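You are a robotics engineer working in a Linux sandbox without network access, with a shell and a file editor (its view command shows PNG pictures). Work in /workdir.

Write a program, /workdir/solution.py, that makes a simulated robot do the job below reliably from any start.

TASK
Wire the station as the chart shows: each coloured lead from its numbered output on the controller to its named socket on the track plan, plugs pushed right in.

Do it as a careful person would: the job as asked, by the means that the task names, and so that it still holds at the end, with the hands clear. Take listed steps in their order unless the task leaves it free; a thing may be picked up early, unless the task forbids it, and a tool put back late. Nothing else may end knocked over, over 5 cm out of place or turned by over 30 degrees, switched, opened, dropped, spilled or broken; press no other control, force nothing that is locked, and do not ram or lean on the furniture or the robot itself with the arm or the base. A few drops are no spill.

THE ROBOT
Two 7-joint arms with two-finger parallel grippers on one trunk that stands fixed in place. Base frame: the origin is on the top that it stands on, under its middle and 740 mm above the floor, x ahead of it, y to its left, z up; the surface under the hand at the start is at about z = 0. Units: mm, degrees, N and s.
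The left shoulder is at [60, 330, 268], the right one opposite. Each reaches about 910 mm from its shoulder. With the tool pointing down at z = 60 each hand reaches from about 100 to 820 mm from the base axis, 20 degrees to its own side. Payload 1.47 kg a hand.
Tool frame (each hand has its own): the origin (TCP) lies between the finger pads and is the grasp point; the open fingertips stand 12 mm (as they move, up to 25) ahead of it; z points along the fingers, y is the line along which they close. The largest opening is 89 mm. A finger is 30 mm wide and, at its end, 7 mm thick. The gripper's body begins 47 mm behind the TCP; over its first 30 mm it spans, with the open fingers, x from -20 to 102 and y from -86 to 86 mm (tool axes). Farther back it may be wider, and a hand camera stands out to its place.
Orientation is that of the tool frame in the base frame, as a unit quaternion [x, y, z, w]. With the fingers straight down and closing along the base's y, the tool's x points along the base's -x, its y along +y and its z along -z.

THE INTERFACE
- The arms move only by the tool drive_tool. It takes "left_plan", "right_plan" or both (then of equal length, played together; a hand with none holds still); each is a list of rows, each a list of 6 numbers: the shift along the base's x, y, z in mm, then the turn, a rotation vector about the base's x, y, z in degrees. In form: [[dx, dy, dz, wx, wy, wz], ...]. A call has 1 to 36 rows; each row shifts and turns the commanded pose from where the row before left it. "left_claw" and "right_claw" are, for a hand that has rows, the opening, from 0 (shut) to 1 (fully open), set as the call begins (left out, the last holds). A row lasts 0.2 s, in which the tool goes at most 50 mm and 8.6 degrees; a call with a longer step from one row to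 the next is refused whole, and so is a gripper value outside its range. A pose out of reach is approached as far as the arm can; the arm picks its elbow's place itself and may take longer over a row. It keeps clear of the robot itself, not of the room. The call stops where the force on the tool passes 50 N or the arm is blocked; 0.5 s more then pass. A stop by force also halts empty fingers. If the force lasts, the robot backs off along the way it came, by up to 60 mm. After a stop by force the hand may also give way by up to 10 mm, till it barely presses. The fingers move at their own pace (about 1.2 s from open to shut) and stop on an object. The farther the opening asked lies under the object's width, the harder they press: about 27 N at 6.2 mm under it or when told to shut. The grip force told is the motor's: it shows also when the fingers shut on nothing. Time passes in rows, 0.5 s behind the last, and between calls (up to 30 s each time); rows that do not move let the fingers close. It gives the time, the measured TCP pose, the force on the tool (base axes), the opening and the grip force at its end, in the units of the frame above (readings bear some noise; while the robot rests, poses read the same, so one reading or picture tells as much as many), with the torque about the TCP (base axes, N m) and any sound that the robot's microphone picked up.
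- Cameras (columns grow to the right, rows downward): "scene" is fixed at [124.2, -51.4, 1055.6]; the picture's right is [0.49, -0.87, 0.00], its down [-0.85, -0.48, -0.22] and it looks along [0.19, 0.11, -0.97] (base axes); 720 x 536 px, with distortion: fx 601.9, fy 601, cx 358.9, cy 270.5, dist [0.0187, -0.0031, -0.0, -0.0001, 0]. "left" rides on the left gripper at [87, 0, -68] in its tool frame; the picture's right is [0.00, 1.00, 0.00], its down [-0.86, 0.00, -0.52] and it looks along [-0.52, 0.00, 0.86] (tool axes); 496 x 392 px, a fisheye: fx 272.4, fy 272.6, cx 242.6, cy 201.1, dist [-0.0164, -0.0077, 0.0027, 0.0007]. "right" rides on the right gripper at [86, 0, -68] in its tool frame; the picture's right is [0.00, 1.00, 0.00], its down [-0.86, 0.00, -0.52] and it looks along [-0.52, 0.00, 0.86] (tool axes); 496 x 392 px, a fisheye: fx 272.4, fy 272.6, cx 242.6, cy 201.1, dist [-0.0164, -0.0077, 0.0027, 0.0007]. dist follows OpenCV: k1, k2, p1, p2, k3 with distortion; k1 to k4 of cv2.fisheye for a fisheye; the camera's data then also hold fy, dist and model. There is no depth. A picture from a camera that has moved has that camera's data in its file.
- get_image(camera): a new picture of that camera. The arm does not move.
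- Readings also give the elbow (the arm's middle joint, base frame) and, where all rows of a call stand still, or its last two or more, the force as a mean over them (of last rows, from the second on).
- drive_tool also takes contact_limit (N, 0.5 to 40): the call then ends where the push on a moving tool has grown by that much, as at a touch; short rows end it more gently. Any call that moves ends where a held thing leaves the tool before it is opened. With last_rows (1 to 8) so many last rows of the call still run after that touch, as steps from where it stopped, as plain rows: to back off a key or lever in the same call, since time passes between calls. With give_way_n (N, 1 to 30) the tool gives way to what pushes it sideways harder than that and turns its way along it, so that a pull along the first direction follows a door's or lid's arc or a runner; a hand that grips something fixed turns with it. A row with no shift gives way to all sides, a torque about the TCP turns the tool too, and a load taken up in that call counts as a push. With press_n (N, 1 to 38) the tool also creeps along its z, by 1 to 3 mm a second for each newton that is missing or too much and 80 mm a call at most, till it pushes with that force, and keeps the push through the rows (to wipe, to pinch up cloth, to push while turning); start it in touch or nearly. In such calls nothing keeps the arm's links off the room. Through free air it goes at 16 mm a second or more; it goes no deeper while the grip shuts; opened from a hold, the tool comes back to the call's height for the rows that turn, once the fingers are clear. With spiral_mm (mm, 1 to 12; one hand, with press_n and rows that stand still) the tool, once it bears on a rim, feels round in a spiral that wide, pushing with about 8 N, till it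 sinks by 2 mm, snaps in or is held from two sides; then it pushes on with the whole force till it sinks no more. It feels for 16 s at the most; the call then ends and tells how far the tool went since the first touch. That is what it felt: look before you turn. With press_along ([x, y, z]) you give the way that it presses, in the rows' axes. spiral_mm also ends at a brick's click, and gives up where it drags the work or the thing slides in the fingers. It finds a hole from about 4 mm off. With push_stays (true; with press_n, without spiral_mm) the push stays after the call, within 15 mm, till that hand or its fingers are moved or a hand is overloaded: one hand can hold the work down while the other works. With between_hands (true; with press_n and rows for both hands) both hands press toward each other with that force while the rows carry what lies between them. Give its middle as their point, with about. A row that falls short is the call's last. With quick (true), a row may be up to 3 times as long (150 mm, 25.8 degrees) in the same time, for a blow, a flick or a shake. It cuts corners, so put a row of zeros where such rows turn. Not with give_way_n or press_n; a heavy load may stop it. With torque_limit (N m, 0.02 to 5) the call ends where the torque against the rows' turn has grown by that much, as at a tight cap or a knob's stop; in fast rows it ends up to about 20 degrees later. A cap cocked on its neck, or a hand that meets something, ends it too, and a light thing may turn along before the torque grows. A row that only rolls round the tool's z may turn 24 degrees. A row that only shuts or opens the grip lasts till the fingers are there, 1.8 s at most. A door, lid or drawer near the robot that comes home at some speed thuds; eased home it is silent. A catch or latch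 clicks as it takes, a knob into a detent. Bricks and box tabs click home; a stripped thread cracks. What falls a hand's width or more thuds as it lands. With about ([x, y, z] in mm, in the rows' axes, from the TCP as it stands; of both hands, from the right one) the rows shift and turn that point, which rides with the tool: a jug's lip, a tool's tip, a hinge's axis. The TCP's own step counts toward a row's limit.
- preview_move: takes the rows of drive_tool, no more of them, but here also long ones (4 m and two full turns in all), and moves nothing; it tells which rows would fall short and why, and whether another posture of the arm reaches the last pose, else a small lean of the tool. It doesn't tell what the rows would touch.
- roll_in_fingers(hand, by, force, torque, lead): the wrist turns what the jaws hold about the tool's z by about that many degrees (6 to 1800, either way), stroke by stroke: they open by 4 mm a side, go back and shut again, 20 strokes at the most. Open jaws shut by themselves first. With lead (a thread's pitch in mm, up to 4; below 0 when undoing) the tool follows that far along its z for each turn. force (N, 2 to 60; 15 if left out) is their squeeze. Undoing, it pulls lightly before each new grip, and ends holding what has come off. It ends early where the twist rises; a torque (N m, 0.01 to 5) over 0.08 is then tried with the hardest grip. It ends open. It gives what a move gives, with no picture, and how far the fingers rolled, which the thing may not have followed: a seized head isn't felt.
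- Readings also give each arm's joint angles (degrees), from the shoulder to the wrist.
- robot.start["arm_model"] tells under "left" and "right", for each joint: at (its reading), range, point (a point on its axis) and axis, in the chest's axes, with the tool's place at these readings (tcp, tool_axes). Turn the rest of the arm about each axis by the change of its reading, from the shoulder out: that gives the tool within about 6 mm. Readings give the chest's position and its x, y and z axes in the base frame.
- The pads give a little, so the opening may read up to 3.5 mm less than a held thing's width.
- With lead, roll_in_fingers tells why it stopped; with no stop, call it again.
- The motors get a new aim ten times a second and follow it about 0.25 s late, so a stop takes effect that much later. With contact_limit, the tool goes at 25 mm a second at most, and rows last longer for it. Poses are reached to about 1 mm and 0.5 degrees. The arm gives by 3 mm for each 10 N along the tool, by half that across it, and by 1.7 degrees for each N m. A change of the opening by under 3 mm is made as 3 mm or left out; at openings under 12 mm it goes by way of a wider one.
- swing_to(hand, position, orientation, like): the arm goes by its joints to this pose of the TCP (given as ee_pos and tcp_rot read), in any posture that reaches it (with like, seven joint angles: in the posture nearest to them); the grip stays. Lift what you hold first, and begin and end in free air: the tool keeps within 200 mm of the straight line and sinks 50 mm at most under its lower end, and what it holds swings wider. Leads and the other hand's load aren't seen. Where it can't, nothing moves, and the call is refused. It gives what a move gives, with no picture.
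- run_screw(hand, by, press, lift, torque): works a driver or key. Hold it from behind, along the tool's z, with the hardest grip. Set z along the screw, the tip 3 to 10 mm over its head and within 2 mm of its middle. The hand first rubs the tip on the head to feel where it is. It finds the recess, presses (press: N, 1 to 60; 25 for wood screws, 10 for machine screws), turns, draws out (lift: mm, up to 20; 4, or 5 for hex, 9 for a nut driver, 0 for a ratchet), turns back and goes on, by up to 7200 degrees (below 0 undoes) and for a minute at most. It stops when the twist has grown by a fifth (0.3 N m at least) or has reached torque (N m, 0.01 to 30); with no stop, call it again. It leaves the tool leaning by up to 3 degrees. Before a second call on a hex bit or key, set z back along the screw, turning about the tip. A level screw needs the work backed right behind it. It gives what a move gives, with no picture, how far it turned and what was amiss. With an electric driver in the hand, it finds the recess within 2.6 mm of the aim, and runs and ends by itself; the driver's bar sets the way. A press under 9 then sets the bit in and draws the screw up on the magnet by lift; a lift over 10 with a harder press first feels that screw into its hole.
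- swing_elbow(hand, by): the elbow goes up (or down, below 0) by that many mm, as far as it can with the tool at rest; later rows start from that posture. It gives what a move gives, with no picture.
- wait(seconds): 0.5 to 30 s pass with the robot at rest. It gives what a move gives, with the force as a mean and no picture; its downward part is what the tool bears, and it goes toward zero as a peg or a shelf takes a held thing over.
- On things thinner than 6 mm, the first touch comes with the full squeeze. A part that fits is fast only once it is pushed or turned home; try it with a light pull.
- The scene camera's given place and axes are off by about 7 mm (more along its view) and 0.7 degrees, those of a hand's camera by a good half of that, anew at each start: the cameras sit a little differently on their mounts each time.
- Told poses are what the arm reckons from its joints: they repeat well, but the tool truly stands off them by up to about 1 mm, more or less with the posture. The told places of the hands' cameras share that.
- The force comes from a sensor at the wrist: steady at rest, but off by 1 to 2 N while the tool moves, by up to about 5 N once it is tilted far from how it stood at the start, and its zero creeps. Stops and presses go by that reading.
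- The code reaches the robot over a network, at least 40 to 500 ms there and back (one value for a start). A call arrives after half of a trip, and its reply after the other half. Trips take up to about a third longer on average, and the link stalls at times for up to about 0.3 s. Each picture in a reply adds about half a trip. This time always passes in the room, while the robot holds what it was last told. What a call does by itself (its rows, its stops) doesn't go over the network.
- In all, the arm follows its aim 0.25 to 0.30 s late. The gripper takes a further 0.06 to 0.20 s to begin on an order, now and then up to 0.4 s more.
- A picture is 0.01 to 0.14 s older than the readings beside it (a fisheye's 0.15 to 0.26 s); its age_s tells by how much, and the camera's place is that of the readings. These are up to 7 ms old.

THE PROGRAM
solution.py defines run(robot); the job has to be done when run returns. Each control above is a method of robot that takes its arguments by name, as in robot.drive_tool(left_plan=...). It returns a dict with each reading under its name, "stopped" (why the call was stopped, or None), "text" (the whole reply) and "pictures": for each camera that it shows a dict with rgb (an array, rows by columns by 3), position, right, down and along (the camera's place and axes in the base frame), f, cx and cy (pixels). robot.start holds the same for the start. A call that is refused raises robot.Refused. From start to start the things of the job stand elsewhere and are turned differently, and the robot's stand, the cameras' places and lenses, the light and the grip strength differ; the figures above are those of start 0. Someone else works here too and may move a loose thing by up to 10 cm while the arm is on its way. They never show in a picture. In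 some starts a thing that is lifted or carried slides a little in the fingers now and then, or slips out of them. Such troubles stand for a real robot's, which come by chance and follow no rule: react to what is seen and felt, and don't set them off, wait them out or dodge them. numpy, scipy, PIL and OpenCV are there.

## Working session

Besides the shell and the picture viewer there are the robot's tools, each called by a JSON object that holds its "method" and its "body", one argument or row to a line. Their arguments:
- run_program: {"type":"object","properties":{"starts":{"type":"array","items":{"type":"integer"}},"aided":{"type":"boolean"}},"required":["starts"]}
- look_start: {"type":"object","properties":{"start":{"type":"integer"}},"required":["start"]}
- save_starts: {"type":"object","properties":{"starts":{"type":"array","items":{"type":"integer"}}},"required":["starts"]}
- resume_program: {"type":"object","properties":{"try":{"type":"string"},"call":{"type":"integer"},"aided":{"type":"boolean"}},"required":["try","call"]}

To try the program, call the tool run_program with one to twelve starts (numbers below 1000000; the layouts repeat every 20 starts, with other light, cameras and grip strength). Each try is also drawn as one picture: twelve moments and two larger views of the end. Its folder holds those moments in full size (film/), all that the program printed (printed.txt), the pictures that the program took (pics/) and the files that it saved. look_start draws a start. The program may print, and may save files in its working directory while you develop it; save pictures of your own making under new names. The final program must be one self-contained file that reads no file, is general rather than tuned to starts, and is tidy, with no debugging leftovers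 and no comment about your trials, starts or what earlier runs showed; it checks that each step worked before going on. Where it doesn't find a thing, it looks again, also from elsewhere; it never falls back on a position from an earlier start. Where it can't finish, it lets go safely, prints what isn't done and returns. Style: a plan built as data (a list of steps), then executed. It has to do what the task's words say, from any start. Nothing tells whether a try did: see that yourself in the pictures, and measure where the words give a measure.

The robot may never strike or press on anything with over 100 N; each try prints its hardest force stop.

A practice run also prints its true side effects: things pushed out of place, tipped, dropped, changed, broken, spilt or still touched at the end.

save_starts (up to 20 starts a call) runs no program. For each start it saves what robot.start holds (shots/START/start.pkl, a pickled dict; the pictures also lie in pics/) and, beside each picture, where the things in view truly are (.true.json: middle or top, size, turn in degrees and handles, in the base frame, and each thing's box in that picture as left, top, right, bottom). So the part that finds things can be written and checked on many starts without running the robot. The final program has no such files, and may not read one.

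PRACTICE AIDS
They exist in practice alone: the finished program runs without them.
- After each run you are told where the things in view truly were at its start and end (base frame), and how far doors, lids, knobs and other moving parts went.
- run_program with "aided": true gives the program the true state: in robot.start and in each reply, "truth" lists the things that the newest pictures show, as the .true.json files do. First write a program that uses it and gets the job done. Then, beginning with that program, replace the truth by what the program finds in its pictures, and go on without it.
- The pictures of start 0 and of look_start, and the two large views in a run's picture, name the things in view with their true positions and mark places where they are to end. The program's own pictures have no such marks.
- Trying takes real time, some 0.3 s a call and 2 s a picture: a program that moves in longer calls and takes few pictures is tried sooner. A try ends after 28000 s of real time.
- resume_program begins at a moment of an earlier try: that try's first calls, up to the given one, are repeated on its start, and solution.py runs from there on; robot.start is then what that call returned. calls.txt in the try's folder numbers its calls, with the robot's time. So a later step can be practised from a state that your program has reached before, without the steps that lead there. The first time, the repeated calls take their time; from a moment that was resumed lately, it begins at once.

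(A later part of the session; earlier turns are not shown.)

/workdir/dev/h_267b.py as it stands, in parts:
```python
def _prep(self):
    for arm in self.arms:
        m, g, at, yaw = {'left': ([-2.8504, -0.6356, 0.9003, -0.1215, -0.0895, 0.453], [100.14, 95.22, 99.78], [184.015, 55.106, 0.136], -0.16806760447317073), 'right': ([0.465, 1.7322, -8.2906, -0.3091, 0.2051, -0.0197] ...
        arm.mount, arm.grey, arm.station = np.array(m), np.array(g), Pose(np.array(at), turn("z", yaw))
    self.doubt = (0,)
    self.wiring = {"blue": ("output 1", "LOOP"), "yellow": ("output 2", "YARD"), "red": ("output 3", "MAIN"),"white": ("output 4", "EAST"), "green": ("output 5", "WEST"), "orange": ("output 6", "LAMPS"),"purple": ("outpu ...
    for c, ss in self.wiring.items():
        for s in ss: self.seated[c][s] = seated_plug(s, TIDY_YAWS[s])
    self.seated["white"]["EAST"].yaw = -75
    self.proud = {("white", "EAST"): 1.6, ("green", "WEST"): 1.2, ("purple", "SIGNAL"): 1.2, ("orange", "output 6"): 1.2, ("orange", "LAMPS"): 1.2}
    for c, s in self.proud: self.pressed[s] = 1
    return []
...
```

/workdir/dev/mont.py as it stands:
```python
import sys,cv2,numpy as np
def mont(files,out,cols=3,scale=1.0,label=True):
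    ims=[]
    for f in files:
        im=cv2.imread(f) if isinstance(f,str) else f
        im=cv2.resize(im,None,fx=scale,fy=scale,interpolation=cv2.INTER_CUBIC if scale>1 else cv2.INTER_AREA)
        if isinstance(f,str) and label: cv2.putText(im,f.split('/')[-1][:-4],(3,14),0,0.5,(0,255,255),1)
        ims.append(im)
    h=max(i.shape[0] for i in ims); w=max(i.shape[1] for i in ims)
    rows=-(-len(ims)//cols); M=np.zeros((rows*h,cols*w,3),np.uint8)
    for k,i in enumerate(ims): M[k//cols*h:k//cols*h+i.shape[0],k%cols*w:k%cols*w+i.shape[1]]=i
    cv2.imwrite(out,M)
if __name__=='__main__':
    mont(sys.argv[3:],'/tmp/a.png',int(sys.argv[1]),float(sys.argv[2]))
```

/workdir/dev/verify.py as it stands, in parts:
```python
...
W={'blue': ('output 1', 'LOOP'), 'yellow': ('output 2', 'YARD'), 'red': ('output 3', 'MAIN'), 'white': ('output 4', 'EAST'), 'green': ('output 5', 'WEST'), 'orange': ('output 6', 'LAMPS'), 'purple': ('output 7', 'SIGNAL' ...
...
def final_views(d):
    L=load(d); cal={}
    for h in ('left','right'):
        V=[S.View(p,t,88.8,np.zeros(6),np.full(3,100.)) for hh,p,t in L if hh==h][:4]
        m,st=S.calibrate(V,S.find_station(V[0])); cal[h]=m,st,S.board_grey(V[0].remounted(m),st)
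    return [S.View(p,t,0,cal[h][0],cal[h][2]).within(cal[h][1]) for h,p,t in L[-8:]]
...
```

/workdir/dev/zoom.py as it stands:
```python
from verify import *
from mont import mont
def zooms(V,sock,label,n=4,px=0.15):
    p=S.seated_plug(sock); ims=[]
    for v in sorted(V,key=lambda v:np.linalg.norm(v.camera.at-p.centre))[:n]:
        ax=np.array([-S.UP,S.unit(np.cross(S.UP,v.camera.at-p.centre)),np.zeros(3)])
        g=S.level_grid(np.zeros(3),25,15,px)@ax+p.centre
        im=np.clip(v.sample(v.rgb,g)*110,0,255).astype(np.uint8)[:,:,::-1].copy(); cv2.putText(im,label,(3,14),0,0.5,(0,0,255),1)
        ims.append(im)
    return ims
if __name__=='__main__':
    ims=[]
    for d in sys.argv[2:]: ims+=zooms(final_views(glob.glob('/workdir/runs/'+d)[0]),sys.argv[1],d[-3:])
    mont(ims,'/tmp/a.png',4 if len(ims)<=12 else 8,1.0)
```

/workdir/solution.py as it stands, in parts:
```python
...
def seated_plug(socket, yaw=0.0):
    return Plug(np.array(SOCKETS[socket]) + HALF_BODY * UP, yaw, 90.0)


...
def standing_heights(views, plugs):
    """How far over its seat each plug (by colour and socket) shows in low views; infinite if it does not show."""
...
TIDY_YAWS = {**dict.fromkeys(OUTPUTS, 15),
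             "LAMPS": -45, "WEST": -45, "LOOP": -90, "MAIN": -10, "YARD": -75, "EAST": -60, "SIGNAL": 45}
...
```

{"method": "run_program", "body": {
  "starts": [280,281,282,283,287,290,291,293,294,295,297,298]
}}

```text
start 280: the program ran to its end; ended at 1207 s after 628 calls; force stops 0; side effects: none; picture: runs/050_start280/film.png
truly, at the start (base frame, mm): red lead middle [347.0, -247.0, 14.0]; red plug middle [237.0, -226.0, 18.0], turned 88.0 degrees; red plug middle [236.0, -259.0, 18.0], turned 88.0 degrees; blue lead middle [366.0, 230.0, 14.0]; blue plug middle [257.0, 250.0, 18.0], turned 88.0 degrees; blue plug middle [255.0, 217.0, 18.0], turned 88.0 degrees; yellow lead middle [341.0, -388.0, 14.0]; yellow plug middle [232.0, -366.0, 18.0], turned 88.0 degrees; yellow plug middle [231.0, -399.0, 18.0], turned 88.0 degrees; green lead middle [363.0, 162.0, 14.0]; green plug middle [254.0, 183.0, 18.0], turned 88.0 degrees; green plug middle [253.0, 150.0, 18.0], turned 88.0 degrees; white lead middle [369.0, 296.0, 14.0]; white plug middle [259.0, 317.0, 18.0], turned 88.0 degrees; white plug middle [258.0, 284.0, 18.0], turned 88.0 degrees; purple lead middle [344.0, -318.0, 14.0]
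truly, at the end (base frame, mm): red lead middle [312.0, -75.0, 67.0]; red plug middle [364.0, -43.0, 51.0], turned 76.0 degrees; red plug middle [253.0, 3.0, 61.0], turned 118.0 degrees; blue lead middle [363.0, 27.0, 68.0]; blue plug middle [404.0, -40.0, 52.0], turned -17.0 degrees; blue plug middle [256.0, 87.0, 61.0], turned 102.0 degrees; yellow lead middle [321.0, -75.0, 97.0]; yellow plug middle [428.0, -130.0, 52.0], turned 12.0 degrees; yellow plug middle [254.0, 45.0, 62.0], turned 119.0 degrees; green lead middle [325.0, 6.0, 70.0]; green plug middle [249.0, -80.0, 61.0], turned -1.0 degrees; green plug middle [367.0, 42.0, 51.0], turned 42.0 degrees; white lead middle [347.0, -57.0, 92.0]; white plug middle [360.0, -128.0, 52.0], turned 27.0 degrees; white plug middle [251.0, -39.0, 61.0], turned 103.0 degrees; purple lead middle [332.0, -116.0, 86.0]
The station is wired.

start 281: the program ran to its end; ended at 1324 s after 644 calls; force stops 0; side effects: none; picture: runs/050_start281/film.png
truly, at the start (base frame, mm): red lead middle [362.0, -194.0, 14.0]; red plug middle [252.0, -174.0, 18.0], turned 89.0 degrees; red plug middle [252.0, -207.0, 18.0], turned 89.0 degrees; blue lead middle [373.0, 284.0, 14.0]; blue plug middle [264.0, 302.0, 18.0], turned 89.0 degrees; blue plug middle [263.0, 269.0, 18.0], turned 89.0 degrees; yellow lead middle [359.0, -334.0, 14.0]; yellow plug middle [249.0, -314.0, 18.0], turned 89.0 degrees; yellow plug middle [248.0, -347.0, 18.0], turned 89.0 degrees; green lead middle [372.0, 216.0, 14.0]; green plug middle [262.0, 235.0, 18.0], turned 89.0 degrees; green plug middle [261.0, 202.0, 18.0], turned 89.0 degrees; white lead middle [375.0, 350.0, 14.0]; white plug middle [265.0, 369.0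, 18.0], turned 89.0 degrees; white plug middle [265.0, 336.0, 18.0], turned 89.0 degrees; purple lead middle [361.0, -264.0, 14.0]
truly, at the end (base frame, mm): red lead middle [323.0, -18.0, 65.0]; red plug middle [376.0, 11.0, 52.0], turned 78.0 degrees; red plug middle [264.0, 56.0, 61.0], turned 119.0 degrees; blue lead middle [374.0, 80.0, 68.0]; blue plug middle [416.0, 15.0, 51.0], turned -16.0 degrees; blue plug middle [266.0, 140.0, 61.0], turned 102.0 degrees; yellow lead middle [332.0, -24.0, 100.0]; yellow plug middle [442.0, -75.0, 51.0], turned 13.0 degrees; yellow plug middle [265.0, 97.0, 61.0], turned 105.0 degrees; green lead middle [334.0, 61.0, 70.0]; green plug middle [262.0, -28.0, 61.0], turned 15.0 degrees; green plug middle [378.0, 96.0, 51.0], turned 43.0 degrees; white lead middle [359.0, -3.0, 92.0]; white plug middle [374.0, -74.0, 52.0], turned 28.0 degrees; white plug middle [263.0, 14.0, 61.0], turned 104.0 degrees; purple lead middle [345.0, -60.0, 90.0]
The station is wired.

start 282: the program ran to its end; ended at 1295 s after 650 calls; force stops 0; side effects: none; picture: runs/050_start282/film.png
truly, at the start (base frame, mm): red lead middle [358.0, -242.0, 14.0]; red plug middle [248.0, -224.0, 18.0], turned 89.0 degrees; red plug middle [248.0, -257.0, 18.0], turned 89.0 degrees; blue lead middle [363.0, 235.0, 14.0]; blue plug middle [253.0, 253.0, 18.0], turned 89.0 degrees; blue plug middle [253.0, 220.0, 18.0], turned 89.0 degrees; yellow lead middle [357.0, -382.0, 14.0]; yellow plug middle [246.0, -364.0, 18.0], turned 89.0 degrees; yellow plug middle [246.0, -397.0, 18.0], turned 89.0 degrees; green lead middle [362.0, 168.0, 14.0]; green plug middle [253.0, 186.0, 18.0], turned 89.0 degrees; green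 plug middle [252.0, 153.0, 18.0], turned 89.0 degrees; white lead middle [364.0, 302.0, 14.0]; white plug middle [254.0, 320.0, 18.0], turned 89.0 degrees; white plug middle [254.0, 287.0, 18.0], turned 89.0 degrees; purple lead middle [357.0, -312.0, 14.0]
truly, at the end (base frame, mm): red lead middle [305.0, -76.0, 86.0]; red plug middle [369.0, -37.0, 52.0], turned 62.0 degrees; red plug middle [257.0, 6.0, 61.0], turned 104.0 degrees; blue lead middle [367.0, 33.0, 68.0]; blue plug middle [409.0, -33.0, 51.0], turned -15.0 degrees; blue plug middle [258.0, 90.0, 62.0], turned 105.0 degrees; yellow lead middle [325.0, -72.0, 101.0]; yellow plug middle [436.0, -123.0, 51.0], turned 14.0 degrees; yellow plug middle [257.0, 48.0, 61.0], turned 105.0 degrees; green lead middle [327.0, 13.0, 67.0]; green plug middle [255.0, -78.0, 61.0], turned 1.0 degrees; green plug middle [370.0, 48.0, 51.0], turned 44.0 degrees; white lead middle [353.0, -52.0, 89.0]; white plug middle [368.0, -122.0, 51.0], turned 30.0 degrees; white plug middle [256.0, -36.0, 61.0], turned 104.0 degrees; purple lead middle [346.0, -118.0, 77.0]
The station is wired.

start 283: the program ran to its end; ended at 1428 s after 659 calls; force stops 0; side effects: none; picture: runs/050_start283/film.png
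truly, at the start (base frame, mm): red lead middle [309.0, -141.0, 14.0]; red plug middle [199.0, -122.0, 18.0], turned 89.0 degrees; red plug middle [198.0, -155.0, 18.0], turned 89.0 degrees; blue lead middle [317.0, 336.0, 14.0]; blue plug middle [208.0, 355.0, 18.0], turned 89.0 degrees; blue plug middle [207.0, 322.0, 18.0], turned 89.0 degrees; yellow lead middle [306.0, -281.0, 14.0]; yellow plug middle [196.0, -262.0, 18.0], turned 89.0 degrees; yellow plug middle [196.0, -295.0, 18.0], turned 89.0 degrees; green lead middle [316.0, 269.0, 14.0]; green plug middle [206.0, 288.0, 18.0], turned 89.0 degrees; green plug middle [206.0, 255.0, 18.0], turned 89.0 degrees; white lead middle [319.0, 403.0, 14.0]; white plug middle [209.0, 422.0, 18.0], turned 89.0 degrees; white plug middle [208.0, 389.0, 18.0], turned 89.0 degrees; purple lead middle [308.0, -211.0, 14.0]
truly, at the end (base frame, mm): red lead middle [256.0, 27.0, 83.0]; red plug middle [321.0, 64.0, 52.0], turned 62.0 degrees; red plug middle [209.0, 108.0, 61.0], turned 103.0 degrees; blue lead middle [319.0, 136.0, 69.0]; blue plug middle [361.0, 68.0, 52.0], turned 13.0 degrees; blue plug middle [211.0, 192.0, 61.0], turned 148.0 degrees; yellow lead middle [276.0, 30.0, 101.0]; yellow plug middle [387.0, -22.0, 51.0], turned 12.0 degrees; yellow plug middle [210.0, 150.0, 61.0], turned 103.0 degrees; green lead middle [272.0, 123.0, 74.0]; green plug middle [208.0, 24.0, 62.0], turned 134.0 degrees; green plug middle [323.0, 149.0, 52.0], turned 29.0 degrees; white lead middle [305.0, 50.0, 85.0]; white plug middle [320.0, -21.0, 51.0], turned 29.0 degrees; white plug middle [208.0, 66.0, 61.0], turned 89.0 degrees; purple lead middle [301.0, -17.0, 78.0]
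Could not plug the white lead into EAST: the white plug is no longer where it was
The station is wired.

start 287: the program ran to its end; ended at 1364 s after 657 calls; force stops 0; side effects: none; picture: runs/050_start287/film.png
truly, at the start (base frame, mm): red lead middle [288.0, -150.0, 14.0]; red plug middle [178.0, -134.0, 18.0], turned 90.0 degrees; red plug middle [178.0, -166.0, 18.0], turned 90.0 degrees; blue lead middle [288.0, 327.0, 14.0]; blue plug middle [178.0, 343.0, 18.0], turned 90.0 degrees; blue plug middle [178.0, 311.0, 18.0], turned 90.0 degrees; yellow lead middle [289.0, -290.0, 14.0]; yellow plug middle [178.0, -274.0, 18.0], turned 90.0 degrees; yellow plug middle [178.0, -306.0, 18.0], turned 90.0 degrees; green lead middle [288.0, 260.0, 14.0]; green plug middle [178.0, 276.0, 18.0], turned 90.0 degrees; green plug middle [178.0, 243.0, 18.0], turned 90.0 degrees; white lead middle [288.0, 394.0, 14.0]; white plug middle [178.0, 410.0, 18.0], turned 90.0 degrees; white plug middle [178.0, 377.0, 18.0], turned 90.0 degrees; purple lead middle [289.0, -220.0, 14.0]
truly, at the end (base frame, mm): red lead middle [247.0, 34.0, 66.0]; red plug middle [297.0, 55.0, 51.0], turned 63.0 degrees; red plug middle [184.0, 97.0, 61.0], turned 179.0 degrees; blue lead middle [294.0, 124.0, 69.0]; blue plug middle [337.0, 60.0, 51.0], turned 30.0 degrees; blue plug middle [184.0, 181.0, 62.0], turned 135.0 degrees; yellow lead middle [253.0, 20.0, 100.0]; yellow plug middle [365.0, -30.0, 51.0], turned 14.0 degrees; yellow plug middle [184.0, 139.0, 61.0], turned 105.0 degrees; green lead middle [248.0, 84.0, 89.0]; green plug middle [184.0, 13.0, 61.0], turned 45.0 degrees; green plug middle [297.0, 140.0, 52.0], turned 73.0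 degrees; white lead middle [273.0, 50.0, 91.0]; white plug middle [297.0, -30.0, 51.0], turned 30.0 degrees; white plug middle [184.0, 55.0, 61.0], turned 76.0 degrees; purple lead middle [269.0, -16.0, 92.0]
The station is wired.

start 290: the program ran to its end; ended at 1275 s after 648 calls; force stops 0; side effects: none; picture: runs/050_start290/film.png
truly, at the start (base frame, mm): red lead middle [349.0, -238.0, 14.0]; red plug middle [239.0, -221.0, 18.0], turned 90.0 degrees; red plug middle [239.0, -254.0, 18.0], turned 90.0 degrees; blue lead middle [351.0, 239.0, 14.0]; blue plug middle [241.0, 256.0, 18.0], turned 90.0 degrees; blue plug middle [241.0, 223.0, 18.0], turned 90.0 degrees; yellow lead middle [348.0, -378.0, 14.0]; yellow plug middle [238.0, -361.0, 18.0], turned 90.0 degrees; yellow plug middle [238.0, -394.0, 18.0], turned 90.0 degrees; green lead middle [351.0, 172.0, 14.0]; green plug middle [241.0, 189.0, 18.0], turned 90.0 degrees; green plug middle [241.0, 156.0, 18.0], turned 90.0 degrees; white lead middle [351.0, 306.0, 14.0]; white plug middle [241.0, 323.0, 18.0], turned 90.0 degrees; white plug middle [241.0, 290.0, 18.0], turned 90.0 degrees; purple lead middle [349.0, -308.0, 14.0]
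truly, at the end (base frame, mm): red lead middle [302.0, -68.0, 72.0]; red plug middle [359.0, -33.0, 51.0], turned 63.0 degrees; red plug middle [246.0, 9.0, 61.0], turned 119.0 degrees; blue lead middle [356.0, 36.0, 70.0]; blue plug middle [399.0, -28.0, 51.0], turned -15.0 degrees; blue plug middle [246.0, 93.0, 61.0], turned 89.0 degrees; yellow lead middle [313.0, -69.0, 104.0]; yellow plug middle [426.0, -118.0, 51.0], turned 15.0 degrees; yellow plug middle [246.0, 51.0, 61.0], turned 75.0 degrees; green lead middle [314.0, 19.0, 69.0]; green plug middle [245.0, -74.0, 62.0], turned 16.0 degrees; green plug middle [359.0, 52.0, 51.0], turned 45.0 degrees; white lead middle [342.0, -50.0, 80.0]; white plug middle [358.0, -118.0, 51.0], turned 15.0 degrees; white plug middle [246.0, -33.0, 61.0], turned 105.0 degrees; purple lead middle [344.0, -120.0, 79.0]
The station is wired.

start 291: the program ran to its end; ended at 1339 s after 643 calls; force stops 0; side effects: none; picture: runs/050_start291/film.png
truly, at the start (base frame, mm): red lead middle [351.0, -249.0, 14.0]; red plug middle [242.0, -228.0, 18.0], turned 88.0 degrees; red plug middle [240.0, -261.0, 18.0], turned 88.0 degrees; blue lead middle [371.0, 228.0, 14.0]; blue plug middle [262.0, 249.0, 18.0], turned 88.0 degrees; blue plug middle [261.0, 216.0, 18.0], turned 88.0 degrees; yellow lead middle [345.0, -389.0, 14.0]; yellow plug middle [236.0, -368.0, 18.0], turned 88.0 degrees; yellow plug middle [234.0, -401.0, 18.0], turned 88.0 degrees; green lead middle [368.0, 160.0, 14.0]; green plug middle [259.0, 182.0, 18.0], turned 88.0 degrees; green plug middle [258.0, 149.0, 18.0], turned 88.0 degrees; white lead middle [374.0, 294.0, 14.0]; white plug middle [265.0, 316.0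, 18.0], turned 88.0 degrees; white plug middle [263.0, 283.0, 18.0], turned 88.0 degrees; purple lead middle [348.0, -319.0, 14.0]
truly, at the end (base frame, mm): red lead middle [306.0, -79.0, 80.0]; red plug middle [368.0, -45.0, 51.0], turned 61.0 degrees; red plug middle [257.0, 2.0, 61.0], turned 118.0 degrees; blue lead middle [368.0, 25.0, 68.0]; blue plug middle [408.0, -42.0, 51.0], turned -17.0 degrees; blue plug middle [261.0, 86.0, 61.0], turned 101.0 degrees; yellow lead middle [323.0, -78.0, 102.0]; yellow plug middle [433.0, -132.0, 51.0], turned 12.0 degrees; yellow plug middle [259.0, 44.0, 61.0], turned 103.0 degrees; green lead middle [326.0, 6.0, 67.0]; green plug middle [254.0, -82.0, 61.0], turned -1.0 degrees; green plug middle [372.0, 40.0, 52.0], turned 43.0 degrees; white lead middle [353.0, -59.0, 90.0]; white plug middle [365.0, -129.0, 51.0], turned 28.0 degrees; white plug middle [256.0, -40.0, 61.0], turned 103.0 degrees; purple lead middle [346.0, -127.0, 78.0]
The station is wired.

start 293: the program ran to its end; ended at 1648 s after 715 calls; force stops 0; side effects: none; picture: runs/050_start293/film.png
truly, at the start (base frame, mm): red lead middle [322.0, -197.0, 14.0]; red plug middle [212.0, -182.0, 18.0], turned 91.0 degrees; red plug middle [212.0, -215.0, 18.0], turned 91.0 degrees; blue lead middle [316.0, 280.0, 14.0]; blue plug middle [206.0, 295.0, 18.0], turned 91.0 degrees; blue plug middle [206.0, 262.0, 18.0], turned 91.0 degrees; yellow lead middle [324.0, -338.0, 14.0]; yellow plug middle [214.0, -322.0, 18.0], turned 91.0 degrees; yellow plug middle [214.0, -355.0, 18.0], turned 91.0 degrees; green lead middle [317.0, 212.0, 14.0]; green plug middle [207.0, 228.0, 18.0], turned 91.0 degrees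; green plug middle [207.0, 195.0, 18.0], turned 91.0 degrees; white lead middle [315.0, 346.0, 14.0]; white plug middle [205.0, 362.0, 18.0], turned 91.0 degrees; white plug middle [205.0, 329.0, 18.0], turned 91.0 degrees; purple lead middle [323.0, -268.0, 14.0]
truly, at the end (base frame, mm): red lead middle [267.0, -35.0, 97.0]; red plug middle [328.0, 8.0, 51.0], turned 64.0 degrees; red plug middle [215.0, 48.0, 61.0], turned 75.0 degrees; blue lead middle [331.0, 86.0, 70.0]; blue plug middle [368.0, 13.0, 51.0], turned 31.0 degrees; blue plug middle [215.0, 132.0, 62.0], turned 103.0 degrees; yellow lead middle [284.0, -29.0, 102.0]; yellow plug middle [397.0, -76.0, 51.0], turned 14.0 degrees; yellow plug middle [214.0, 90.0, 62.0], turned 90.0 degrees; green lead middle [286.0, 61.0, 69.0]; green plug middle [216.0, -36.0, 61.0], turned 17.0 degrees; green plug middle [327.0, 93.0, 51.0], turned 46.0 degrees; white lead middle [317.0, -12.0, 90.0]; white plug middle [329.0, -77.0, 52.0], turned 32.0 degrees; white plug middle [215.0, 6.0, 61.0], turned 121.0 degrees; purple lead middle [308.0, -73.0, 77.0]
The station is wired.

start 294: the program ran to its end; ended at 1570 s after 713 calls; force stops 0; side effects: none; picture: runs/050_start294/film.png
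truly, at the start (base frame, mm): red lead middle [288.0, -250.0, 14.0]; red plug middle [178.0, -233.0, 18.0], turned 90.0 degrees; red plug middle [178.0, -266.0, 18.0], turned 90.0 degrees; blue lead middle [288.0, 227.0, 14.0]; blue plug middle [178.0, 244.0, 18.0], turned 90.0 degrees; blue plug middle [178.0, 211.0, 18.0], turned 90.0 degrees; yellow lead middle [289.0, -390.0, 14.0]; yellow plug middle [178.0, -373.0, 18.0], turned 90.0 degrees; yellow plug middle [178.0, -406.0, 18.0], turned 90.0 degrees; green lead middle [288.0, 160.0, 14.0]; green plug middle [178.0, 177.0, 18.0], turned 90.0 degrees; green plug middle [178.0, 144.0, 18.0], turned 90.0 degrees; white lead middle [288.0, 294.0, 14.0]; white plug middle [178.0, 311.0, 18.0], turned 90.0 degrees; white plug middle [178.0, 278.0, 18.0], turned 90.0 degrees; purple lead middle [289.0, -320.0, 14.0]
truly, at the end (base frame, mm): red lead middle [244.0, -73.0, 63.0]; red plug middle [297.0, -45.0, 52.0], turned 77.0 degrees; red plug middle [184.0, -3.0, 61.0], turned 135.0 degrees; blue lead middle [295.0, 22.0, 74.0]; blue plug middle [337.0, -40.0, 51.0], turned -15.0 degrees; blue plug middle [184.0, 81.0, 61.0], turned 74.0 degrees; yellow lead middle [252.0, -82.0, 98.0]; yellow plug middle [365.0, -130.0, 52.0], turned 14.0 degrees; yellow plug middle [184.0, 39.0, 61.0], turned 75.0 degrees; green lead middle [250.0, 7.0, 68.0]; green plug middle [184.0, -87.0, 61.0], turned 16.0 degrees; green plug middle [297.0, 40.0, 52.0], turned 44.0 degrees; white lead middle [282.0, -60.0, 86.0]; white plug middle [297.0, -130.0, 51.0], turned 30.0 degrees; white plug middle [184.0, -45.0, 61.0], turned 105.0 degrees; purple lead middle [299.0, -165.0, 80.0]
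Could not plug the green lead into output 5: the fingers met something over the plug
Could not plug the green lead into output 5: the fingers met something over the plug
The station is wired.

start 295: the program ran to its end; ended at 1485 s after 636 calls; force stops 0; side effects: none; picture: runs/050_start295/film.png
truly, at the start (base frame, mm): red lead middle [363.0, -245.0, 14.0]; red plug middle [253.0, -225.0, 18.0], turned 88.0 degrees; red plug middle [252.0, -258.0, 18.0], turned 88.0 degrees; blue lead middle [378.0, 232.0, 14.0]; blue plug middle [268.0, 252.0, 18.0], turned 88.0 degrees; blue plug middle [267.0, 219.0, 18.0], turned 88.0 degrees; yellow lead middle [359.0, -385.0, 14.0]; yellow plug middle [249.0, -365.0, 18.0], turned 88.0 degrees; yellow plug middle [248.0, -398.0, 18.0], turned 88.0 degrees; green lead middle [376.0, 165.0, 14.0]; green plug middle [266.0, 185.0, 18.0], turned 88.0 degrees; green plug middle [265.0, 152.0, 18.0], turned 88.0 degrees; white lead middle [380.0, 299.0, 14.0]; white plug middle [271.0, 319.0, 18.0], turned 88.0 degrees; white plug middle [270.0, 286.0, 18.0], turned 88.0 degrees; purple lead middle [361.0, -315.0, 14.0]
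truly, at the end (base frame, mm): red lead middle [315.0, -77.0, 86.0]; red plug middle [378.0, -40.0, 51.0], turned 61.0 degrees; red plug middle [267.0, 5.0, 61.0], turned 103.0 degrees; blue lead middle [377.0, 29.0, 68.0]; blue plug middle [418.0, -37.0, 51.0], turned -17.0 degrees; blue plug middle [269.0, 89.0, 61.0], turned 104.0 degrees; yellow lead middle [333.0, -74.0, 102.0]; yellow plug middle [443.0, -127.0, 51.0], turned 13.0 degrees; yellow plug middle [268.0, 47.0, 61.0], turned 104.0 degrees; green lead middle [335.0, 11.0, 67.0]; green plug middle [264.0, -79.0, 61.0], turned -1.0 degrees; green plug middle [381.0, 45.0, 51.0], turned 44.0 degrees; white lead middle [362.0, -55.0, 94.0]; white plug middle [375.0, -125.0, 51.0], turned 28.0 degrees; white plug middle [265.0, -37.0, 61.0], turned 104.0 degrees; purple lead middle [354.0, -122.0, 77.0]
The station is wired.

start 297: the program ran to its end; ended at 1308 s after 641 calls; force stops 0; side effects: none; picture: runs/050_start297/film.png
truly, at the start (base frame, mm): red lead middle [392.0, -87.0, 14.0]; red plug middle [281.0, -76.0, 18.0], turned 93.0 degrees; red plug middle [283.0, -109.0, 18.0], turned 93.0 degrees; blue lead middle [368.0, 390.0, 14.0]; blue plug middle [258.0, 400.0, 18.0], turned 93.0 degrees; blue plug middle [259.0, 367.0, 18.0], turned 93.0 degrees; yellow lead middle [399.0, -227.0, 14.0]; yellow plug middle [288.0, -216.0, 18.0], turned 93.0 degrees; yellow plug middle [290.0, -249.0, 18.0], turned 93.0 degrees; green lead middle [372.0, 322.0, 14.0]; green plug middle [261.0, 334.0, 18.0], turned 93.0 degrees; green plug middle [263.0, 301.0, 18.0], turned 93.0 degrees; white lead middle [365.0, 456.0, 14.0]; white plug middle [254.0, 467.0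, 18.0], turned 93.0 degrees; white plug middle [256.0, 434.0, 18.0], turned 93.0 degrees; purple lead middle [396.0, -157.0, 14.0]
truly, at the end (base frame, mm): red lead middle [339.0, 90.0, 63.0]; red plug middle [391.0, 118.0, 52.0], turned 81.0 degrees; red plug middle [276.0, 154.0, 61.0], turned 138.0 degrees; blue lead middle [384.0, 190.0, 68.0]; blue plug middle [430.0, 125.0, 51.0], turned 18.0 degrees; blue plug middle [272.0, 238.0, 62.0], turned 153.0 degrees; yellow lead middle [349.0, 81.0, 101.0]; yellow plug middle [463.0, 37.0, 51.0], turned 17.0 degrees; yellow plug middle [274.0, 197.0, 61.0], turned 107.0 degrees; green lead middle [345.0, 166.0, 70.0]; green plug middle [280.0, 71.0, 61.0], turned 19.0 degrees; green plug middle [386.0, 203.0, 51.0], turned 48.0 degrees; white lead middle [375.0, 102.0, 92.0]; white plug middle [395.0, 33.0, 51.0], turned 33.0 degrees; white plug middle [278.0, 112.0, 61.0], turned 108.0 degrees; purple lead middle [365.0, 46.0, 91.0]
The station is wired.

start 298: the program ran to its end; ended at 1339 s after 631 calls; force stops 0; side effects: none; picture: runs/050_start298/film.png
truly, at the start (base frame, mm): red lead middle [340.0, -244.0, 14.0]; red plug middle [232.0, -217.0, 18.0], turned 85.0 degrees; red plug middle [229.0, -250.0, 18.0], turned 85.0 degrees; blue lead middle [383.0, 232.0, 14.0]; blue plug middle [275.0, 258.0, 18.0], turned 85.0 degrees; blue plug middle [272.0, 225.0, 18.0], turned 85.0 degrees; yellow lead middle [327.0, -383.0, 14.0]; yellow plug middle [219.0, -357.0, 18.0], turned 85.0 degrees; yellow plug middle [216.0, -389.0, 18.0], turned 85.0 degrees; green lead middle [377.0, 165.0, 14.0]; green plug middle [269.0, 191.0, 18.0], turned 85.0 degrees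; green plug middle [266.0, 158.0, 18.0], turned 85.0 degrees; white lead middle [389.0, 298.0, 14.0]; white plug middle [281.0, 325.0, 18.0], turned 85.0 degrees; white plug middle [278.0, 292.0, 18.0], turned 85.0 degrees; purple lead middle [334.0, -314.0, 14.0]
truly, at the end (base frame, mm): red lead middle [313.0, -69.0, 67.0]; red plug middle [367.0, -40.0, 51.0], turned 73.0 degrees; red plug middle [259.0, 12.0, 61.0], turned 115.0 degrees; blue lead middle [371.0, 33.0, 70.0]; blue plug middle [407.0, -39.0, 51.0], turned 10.0 degrees; blue plug middle [266.0, 95.0, 62.0], turned 98.0 degrees; yellow lead middle [321.0, -72.0, 100.0]; yellow plug middle [427.0, -131.0, 51.0], turned 8.0 degrees; yellow plug middle [262.0, 53.0, 61.0], turned 100.0 degrees; green lead middle [327.0, 13.0, 69.0]; green plug middle [251.0, -72.0, 61.0], turned 11.0 degrees; green plug middle [375.0, 44.0, 51.0], turned 40.0 degrees; white lead middle [350.0, -54.0, 92.0]; white plug middle [359.0, -125.0, 51.0], turned 26.0 degrees; white plug middle [255.0, -30.0, 61.0], turned 100.0 degrees; purple lead middle [332.0, -110.0, 89.0]
The station is wired.
```

```bash
cd /workdir/dev; cat > t85.py <<'EOF'
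from zoom import *
import multiprocessing as mp
P={(c,s):S.seated_plug(s,S.TIDY_YAWS[s]) for c in W for s in W[c]}
def one(d):
    V=final_views(d); H=S.standing_heights(V,P)
    ims=[im for s in ('output 6','LAMPS','output 7','SIGNAL') for im in zooms(V,s,d[-3:]+' '+s.replace('output ','o'),2,0.2)]
    return d[-3:]+' '+' '.join('%s:%.1f'%(k[1].replace('output ','o'),h) for k,h in H.items()),ims
with mp.Pool(2) as p: R=p.map(one,sorted(glob.glob('/workdir/runs/050*')))
for r in R: print(r[0])
for n in (0,1): mont([im for r in R[6*n:6*n+6] for im in r[1]],'/tmp/z%d.png'%n,8,1.0)
EOF
OMP_NUM_THREADS=1 python3 t85.py; for n in 293 294 280; do ls ../runs/050_start$n/pics/*.png | wc -l; done; md5sum ../solution.py final_v12.py
```

```text
280 o1:0.0 LOOP:-0.2 o2:0.5 YARD:-0.7 o3:0.5 MAIN:-0.2 o4:0.3 EAST:0.0 o5:0.3 WEST:0.5 o6:-0.2 LAMPS:0.0 o7:0.2 SIGNAL:-0.5
281 o1:0.2 LOOP:-0.2 o2:0.3 YARD:-0.9 o3:0.2 MAIN:-0.7 o4:0.6 EAST:0.0 o5:0.1 WEST:-0.3 o6:-0.2 LAMPS:-0.2 o7:0.3 SIGNAL:-0.2
282 o1:0.2 LOOP:0.3 o2:0.5 YARD:-0.5 o3:0.3 MAIN:-0.2 o4:0.1 EAST:0.1 o5:-0.0 WEST:-0.5 o6:-0.2 LAMPS:0.3 o7:-0.1 SIGNAL:-0.3
283 o1:-0.4 LOOP:-0.5 o2:-0.0 YARD:-0.5 o3:0.1 MAIN:-0.4 o4:0.1 EAST:-0.1 o5:-0.1 WEST:-0.0 o6:0.3 LAMPS:-0.1 o7:0.5 SIGNAL:-0.2
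287 o1:-0.0 LOOP:-0.2 o2:0.5 YARD:-0.6 o3:0.2 MAIN:-0.0 o4:0.7 EAST:-0.1 o5:-0.3 WEST:-0.4 o6:-0.1 LAMPS:-0.3 o7:0.2 SIGNAL:-0.2
290 o1:-0.4 LOOP:0.1 o2:0.1 YARD:-0.9 o3:0.3 MAIN:-0.2 o4:0.8 EAST:-0.1 o5:0.3 WEST:-1.9 o6:-0.0 LAMPS:0.2 o7:0.0 SIGNAL:-0.3
291 o1:0.2 LOOP:-0.1 o2:0.2 YARD:-0.9 o3:0.2 MAIN:0.0 o4:0.4 EAST:0.0 o5:-0.2 WEST:0.7 o6:-0.3 LAMPS:-0.1 o7:-0.1 SIGNAL:-0.0
293 o1:0.5 LOOP:-0.3 o2:0.5 YARD:-0.8 o3:-0.1 MAIN:-0.4 o4:-0.1 EAST:-0.0 o5:-0.0 WEST:-1.6 o6:-0.1 LAMPS:-0.7 o7:0.0 SIGNAL:-0.1
294 o1:0.1 LOOP:-0.2 o2:0.3 YARD:-0.1 o3:0.3 MAIN:-0.7 o4:0.4 EAST:0.0 o5:0.4 WEST:-1.3 o6:0.4 LAMPS:-0.1 o7:0.4 SIGNAL:-0.3
295 o1:0.2 LOOP:-0.2 o2:0.3 YARD:-0.8 o3:0.2 MAIN:0.3 o4:0.3 EAST:0.2 o5:-0.2 WEST:0.2 o6:-0.2 LAMPS:0.7 o7:-0.2 SIGNAL:-0.3
297 o1:-0.1 LOOP:-0.6 o2:0.2 YARD:-0.9 o3:-0.1 MAIN:-0.1 o4:0.3 EAST:0.1 o5:0.2 WEST:-0.1 o6:0.1 LAMPS:-0.1 o7:0.1 SIGNAL:-0.5
298 o1:0.1 LOOP:-0.5 o2:0.2 YARD:-0.5 o3:0.2 MAIN:-0.3 o4:0.2 EAST:-0.2 o5:0.1 WEST:-0.2 o6:-0.2 LAMPS:0.0 o7:0.5 SIGNAL:-0.4
98
96
90
bcef83229622ac7db9bc7634b5d50109  ../solution.py
bcef83229622ac7db9bc7634b5d50109  final_v12.py
```

View /tmp/z0.png

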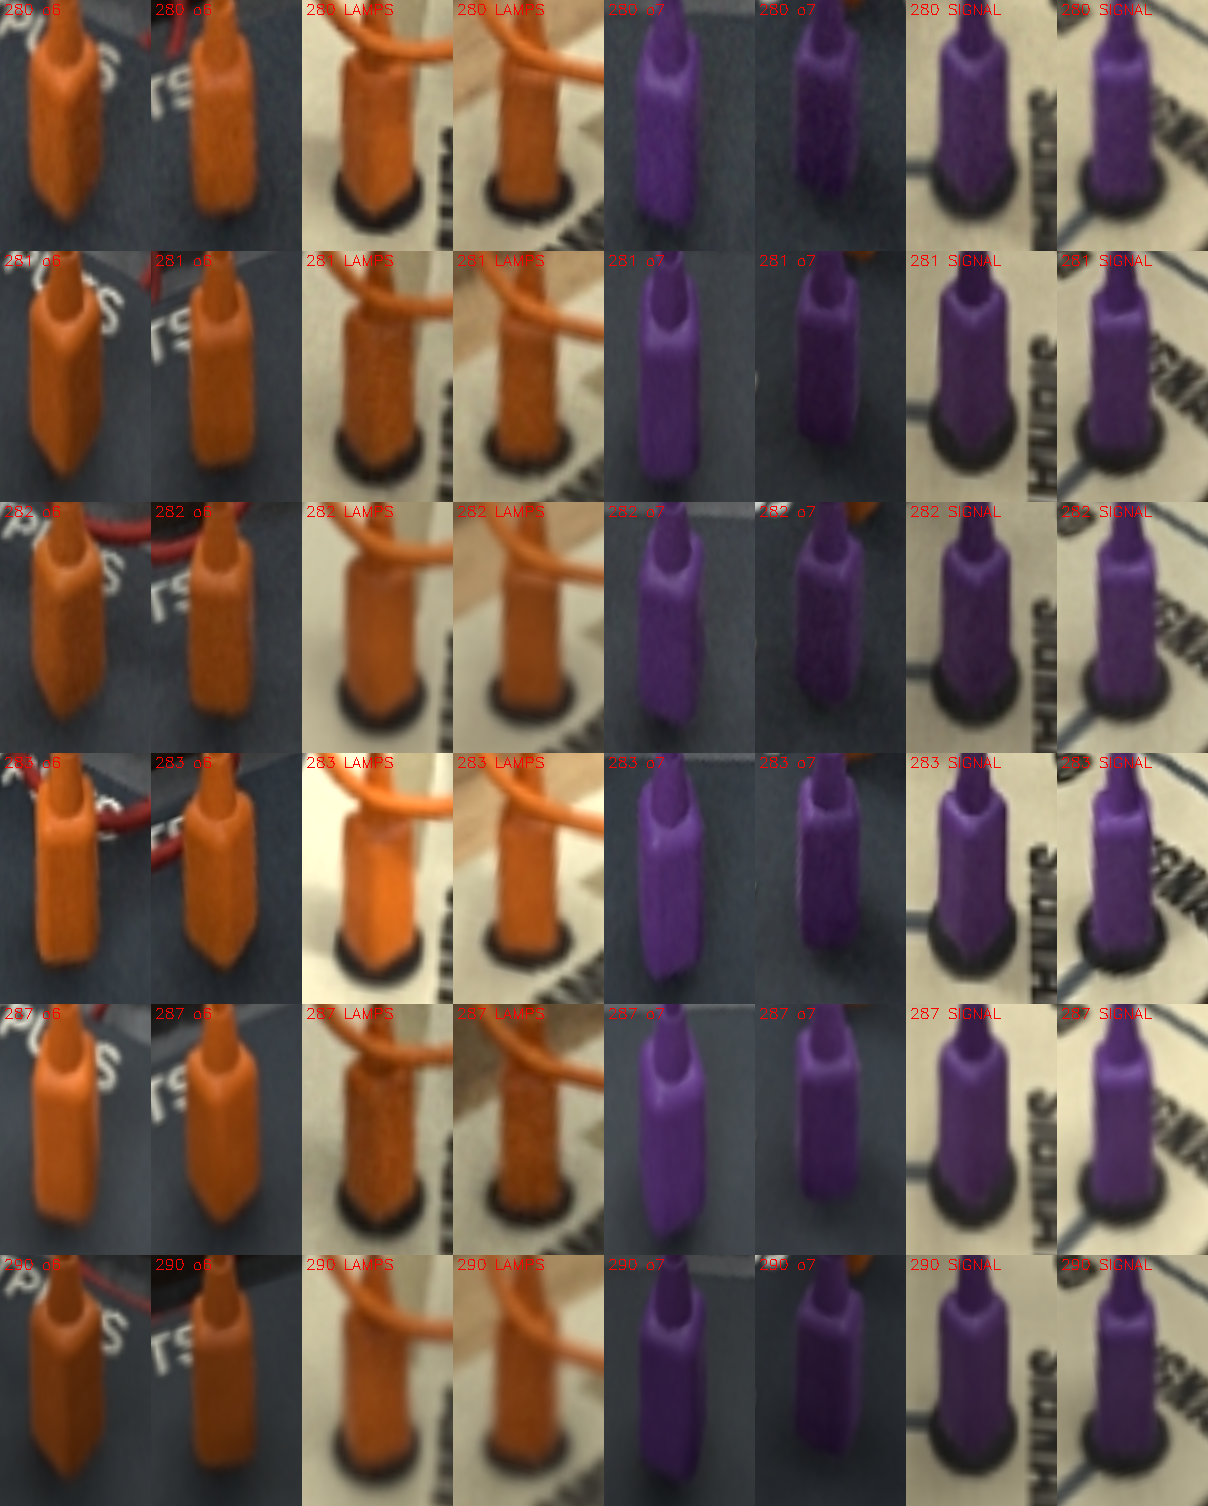

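View /tmp/z1.png

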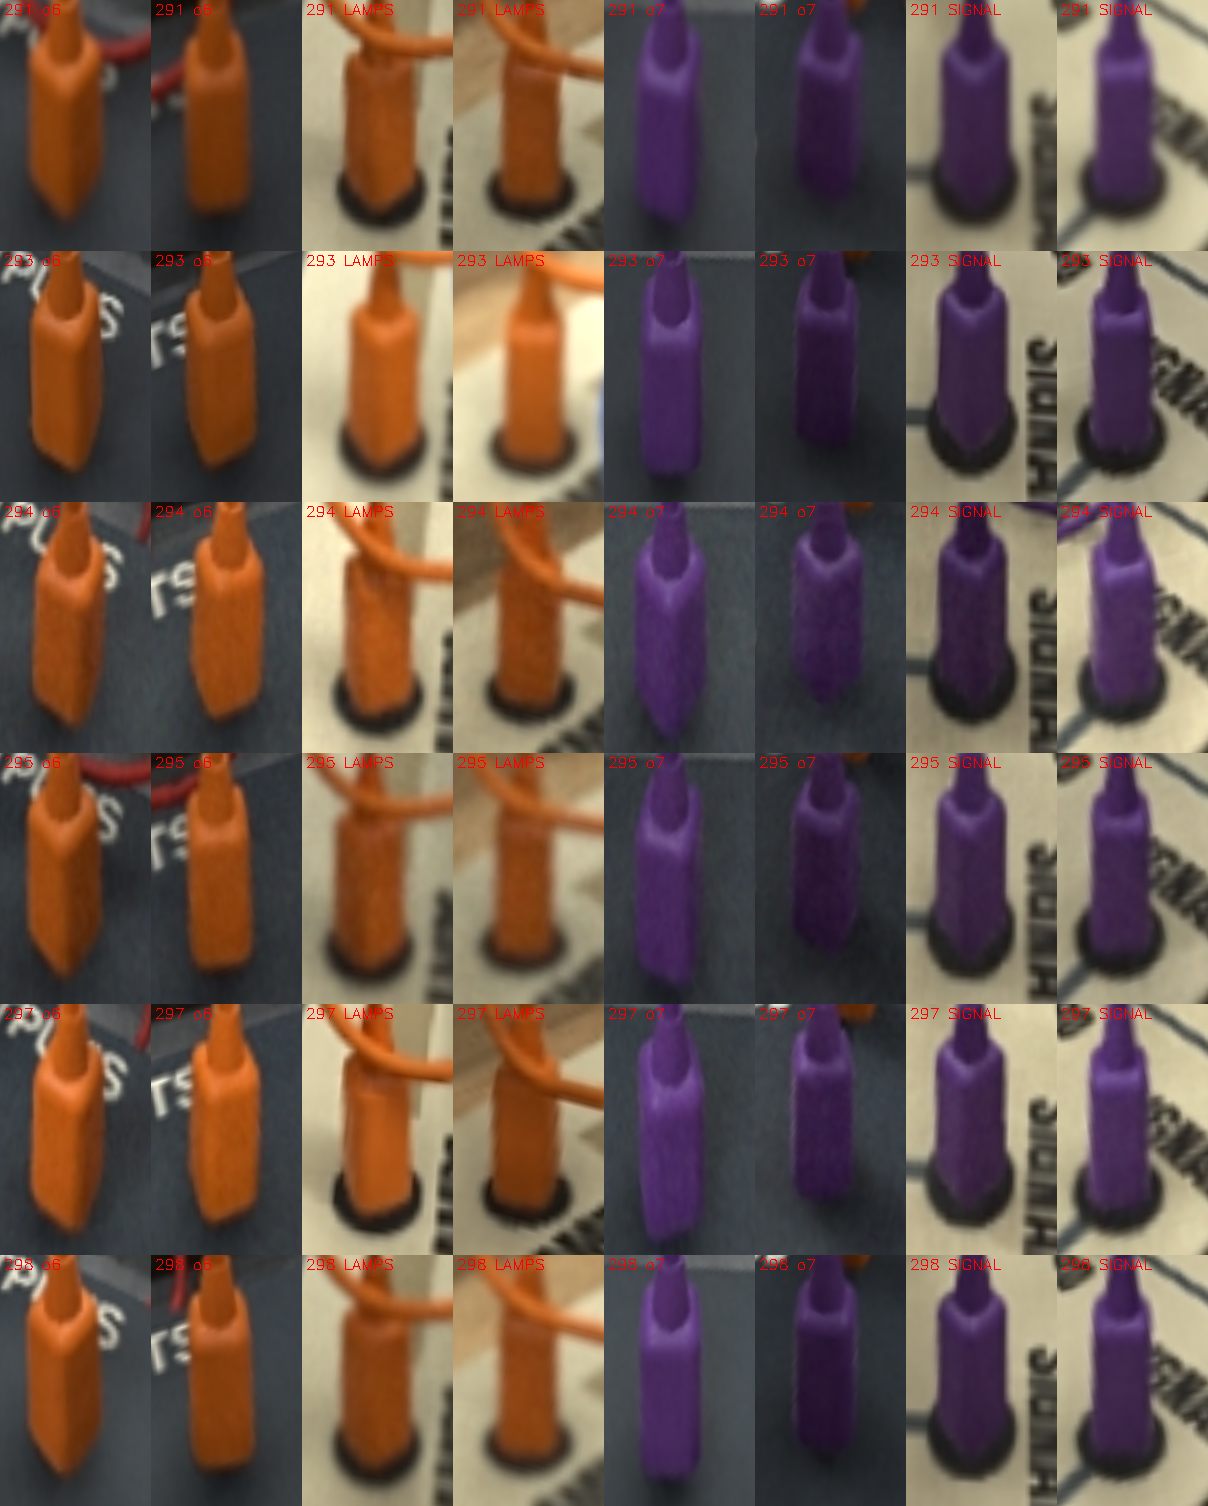

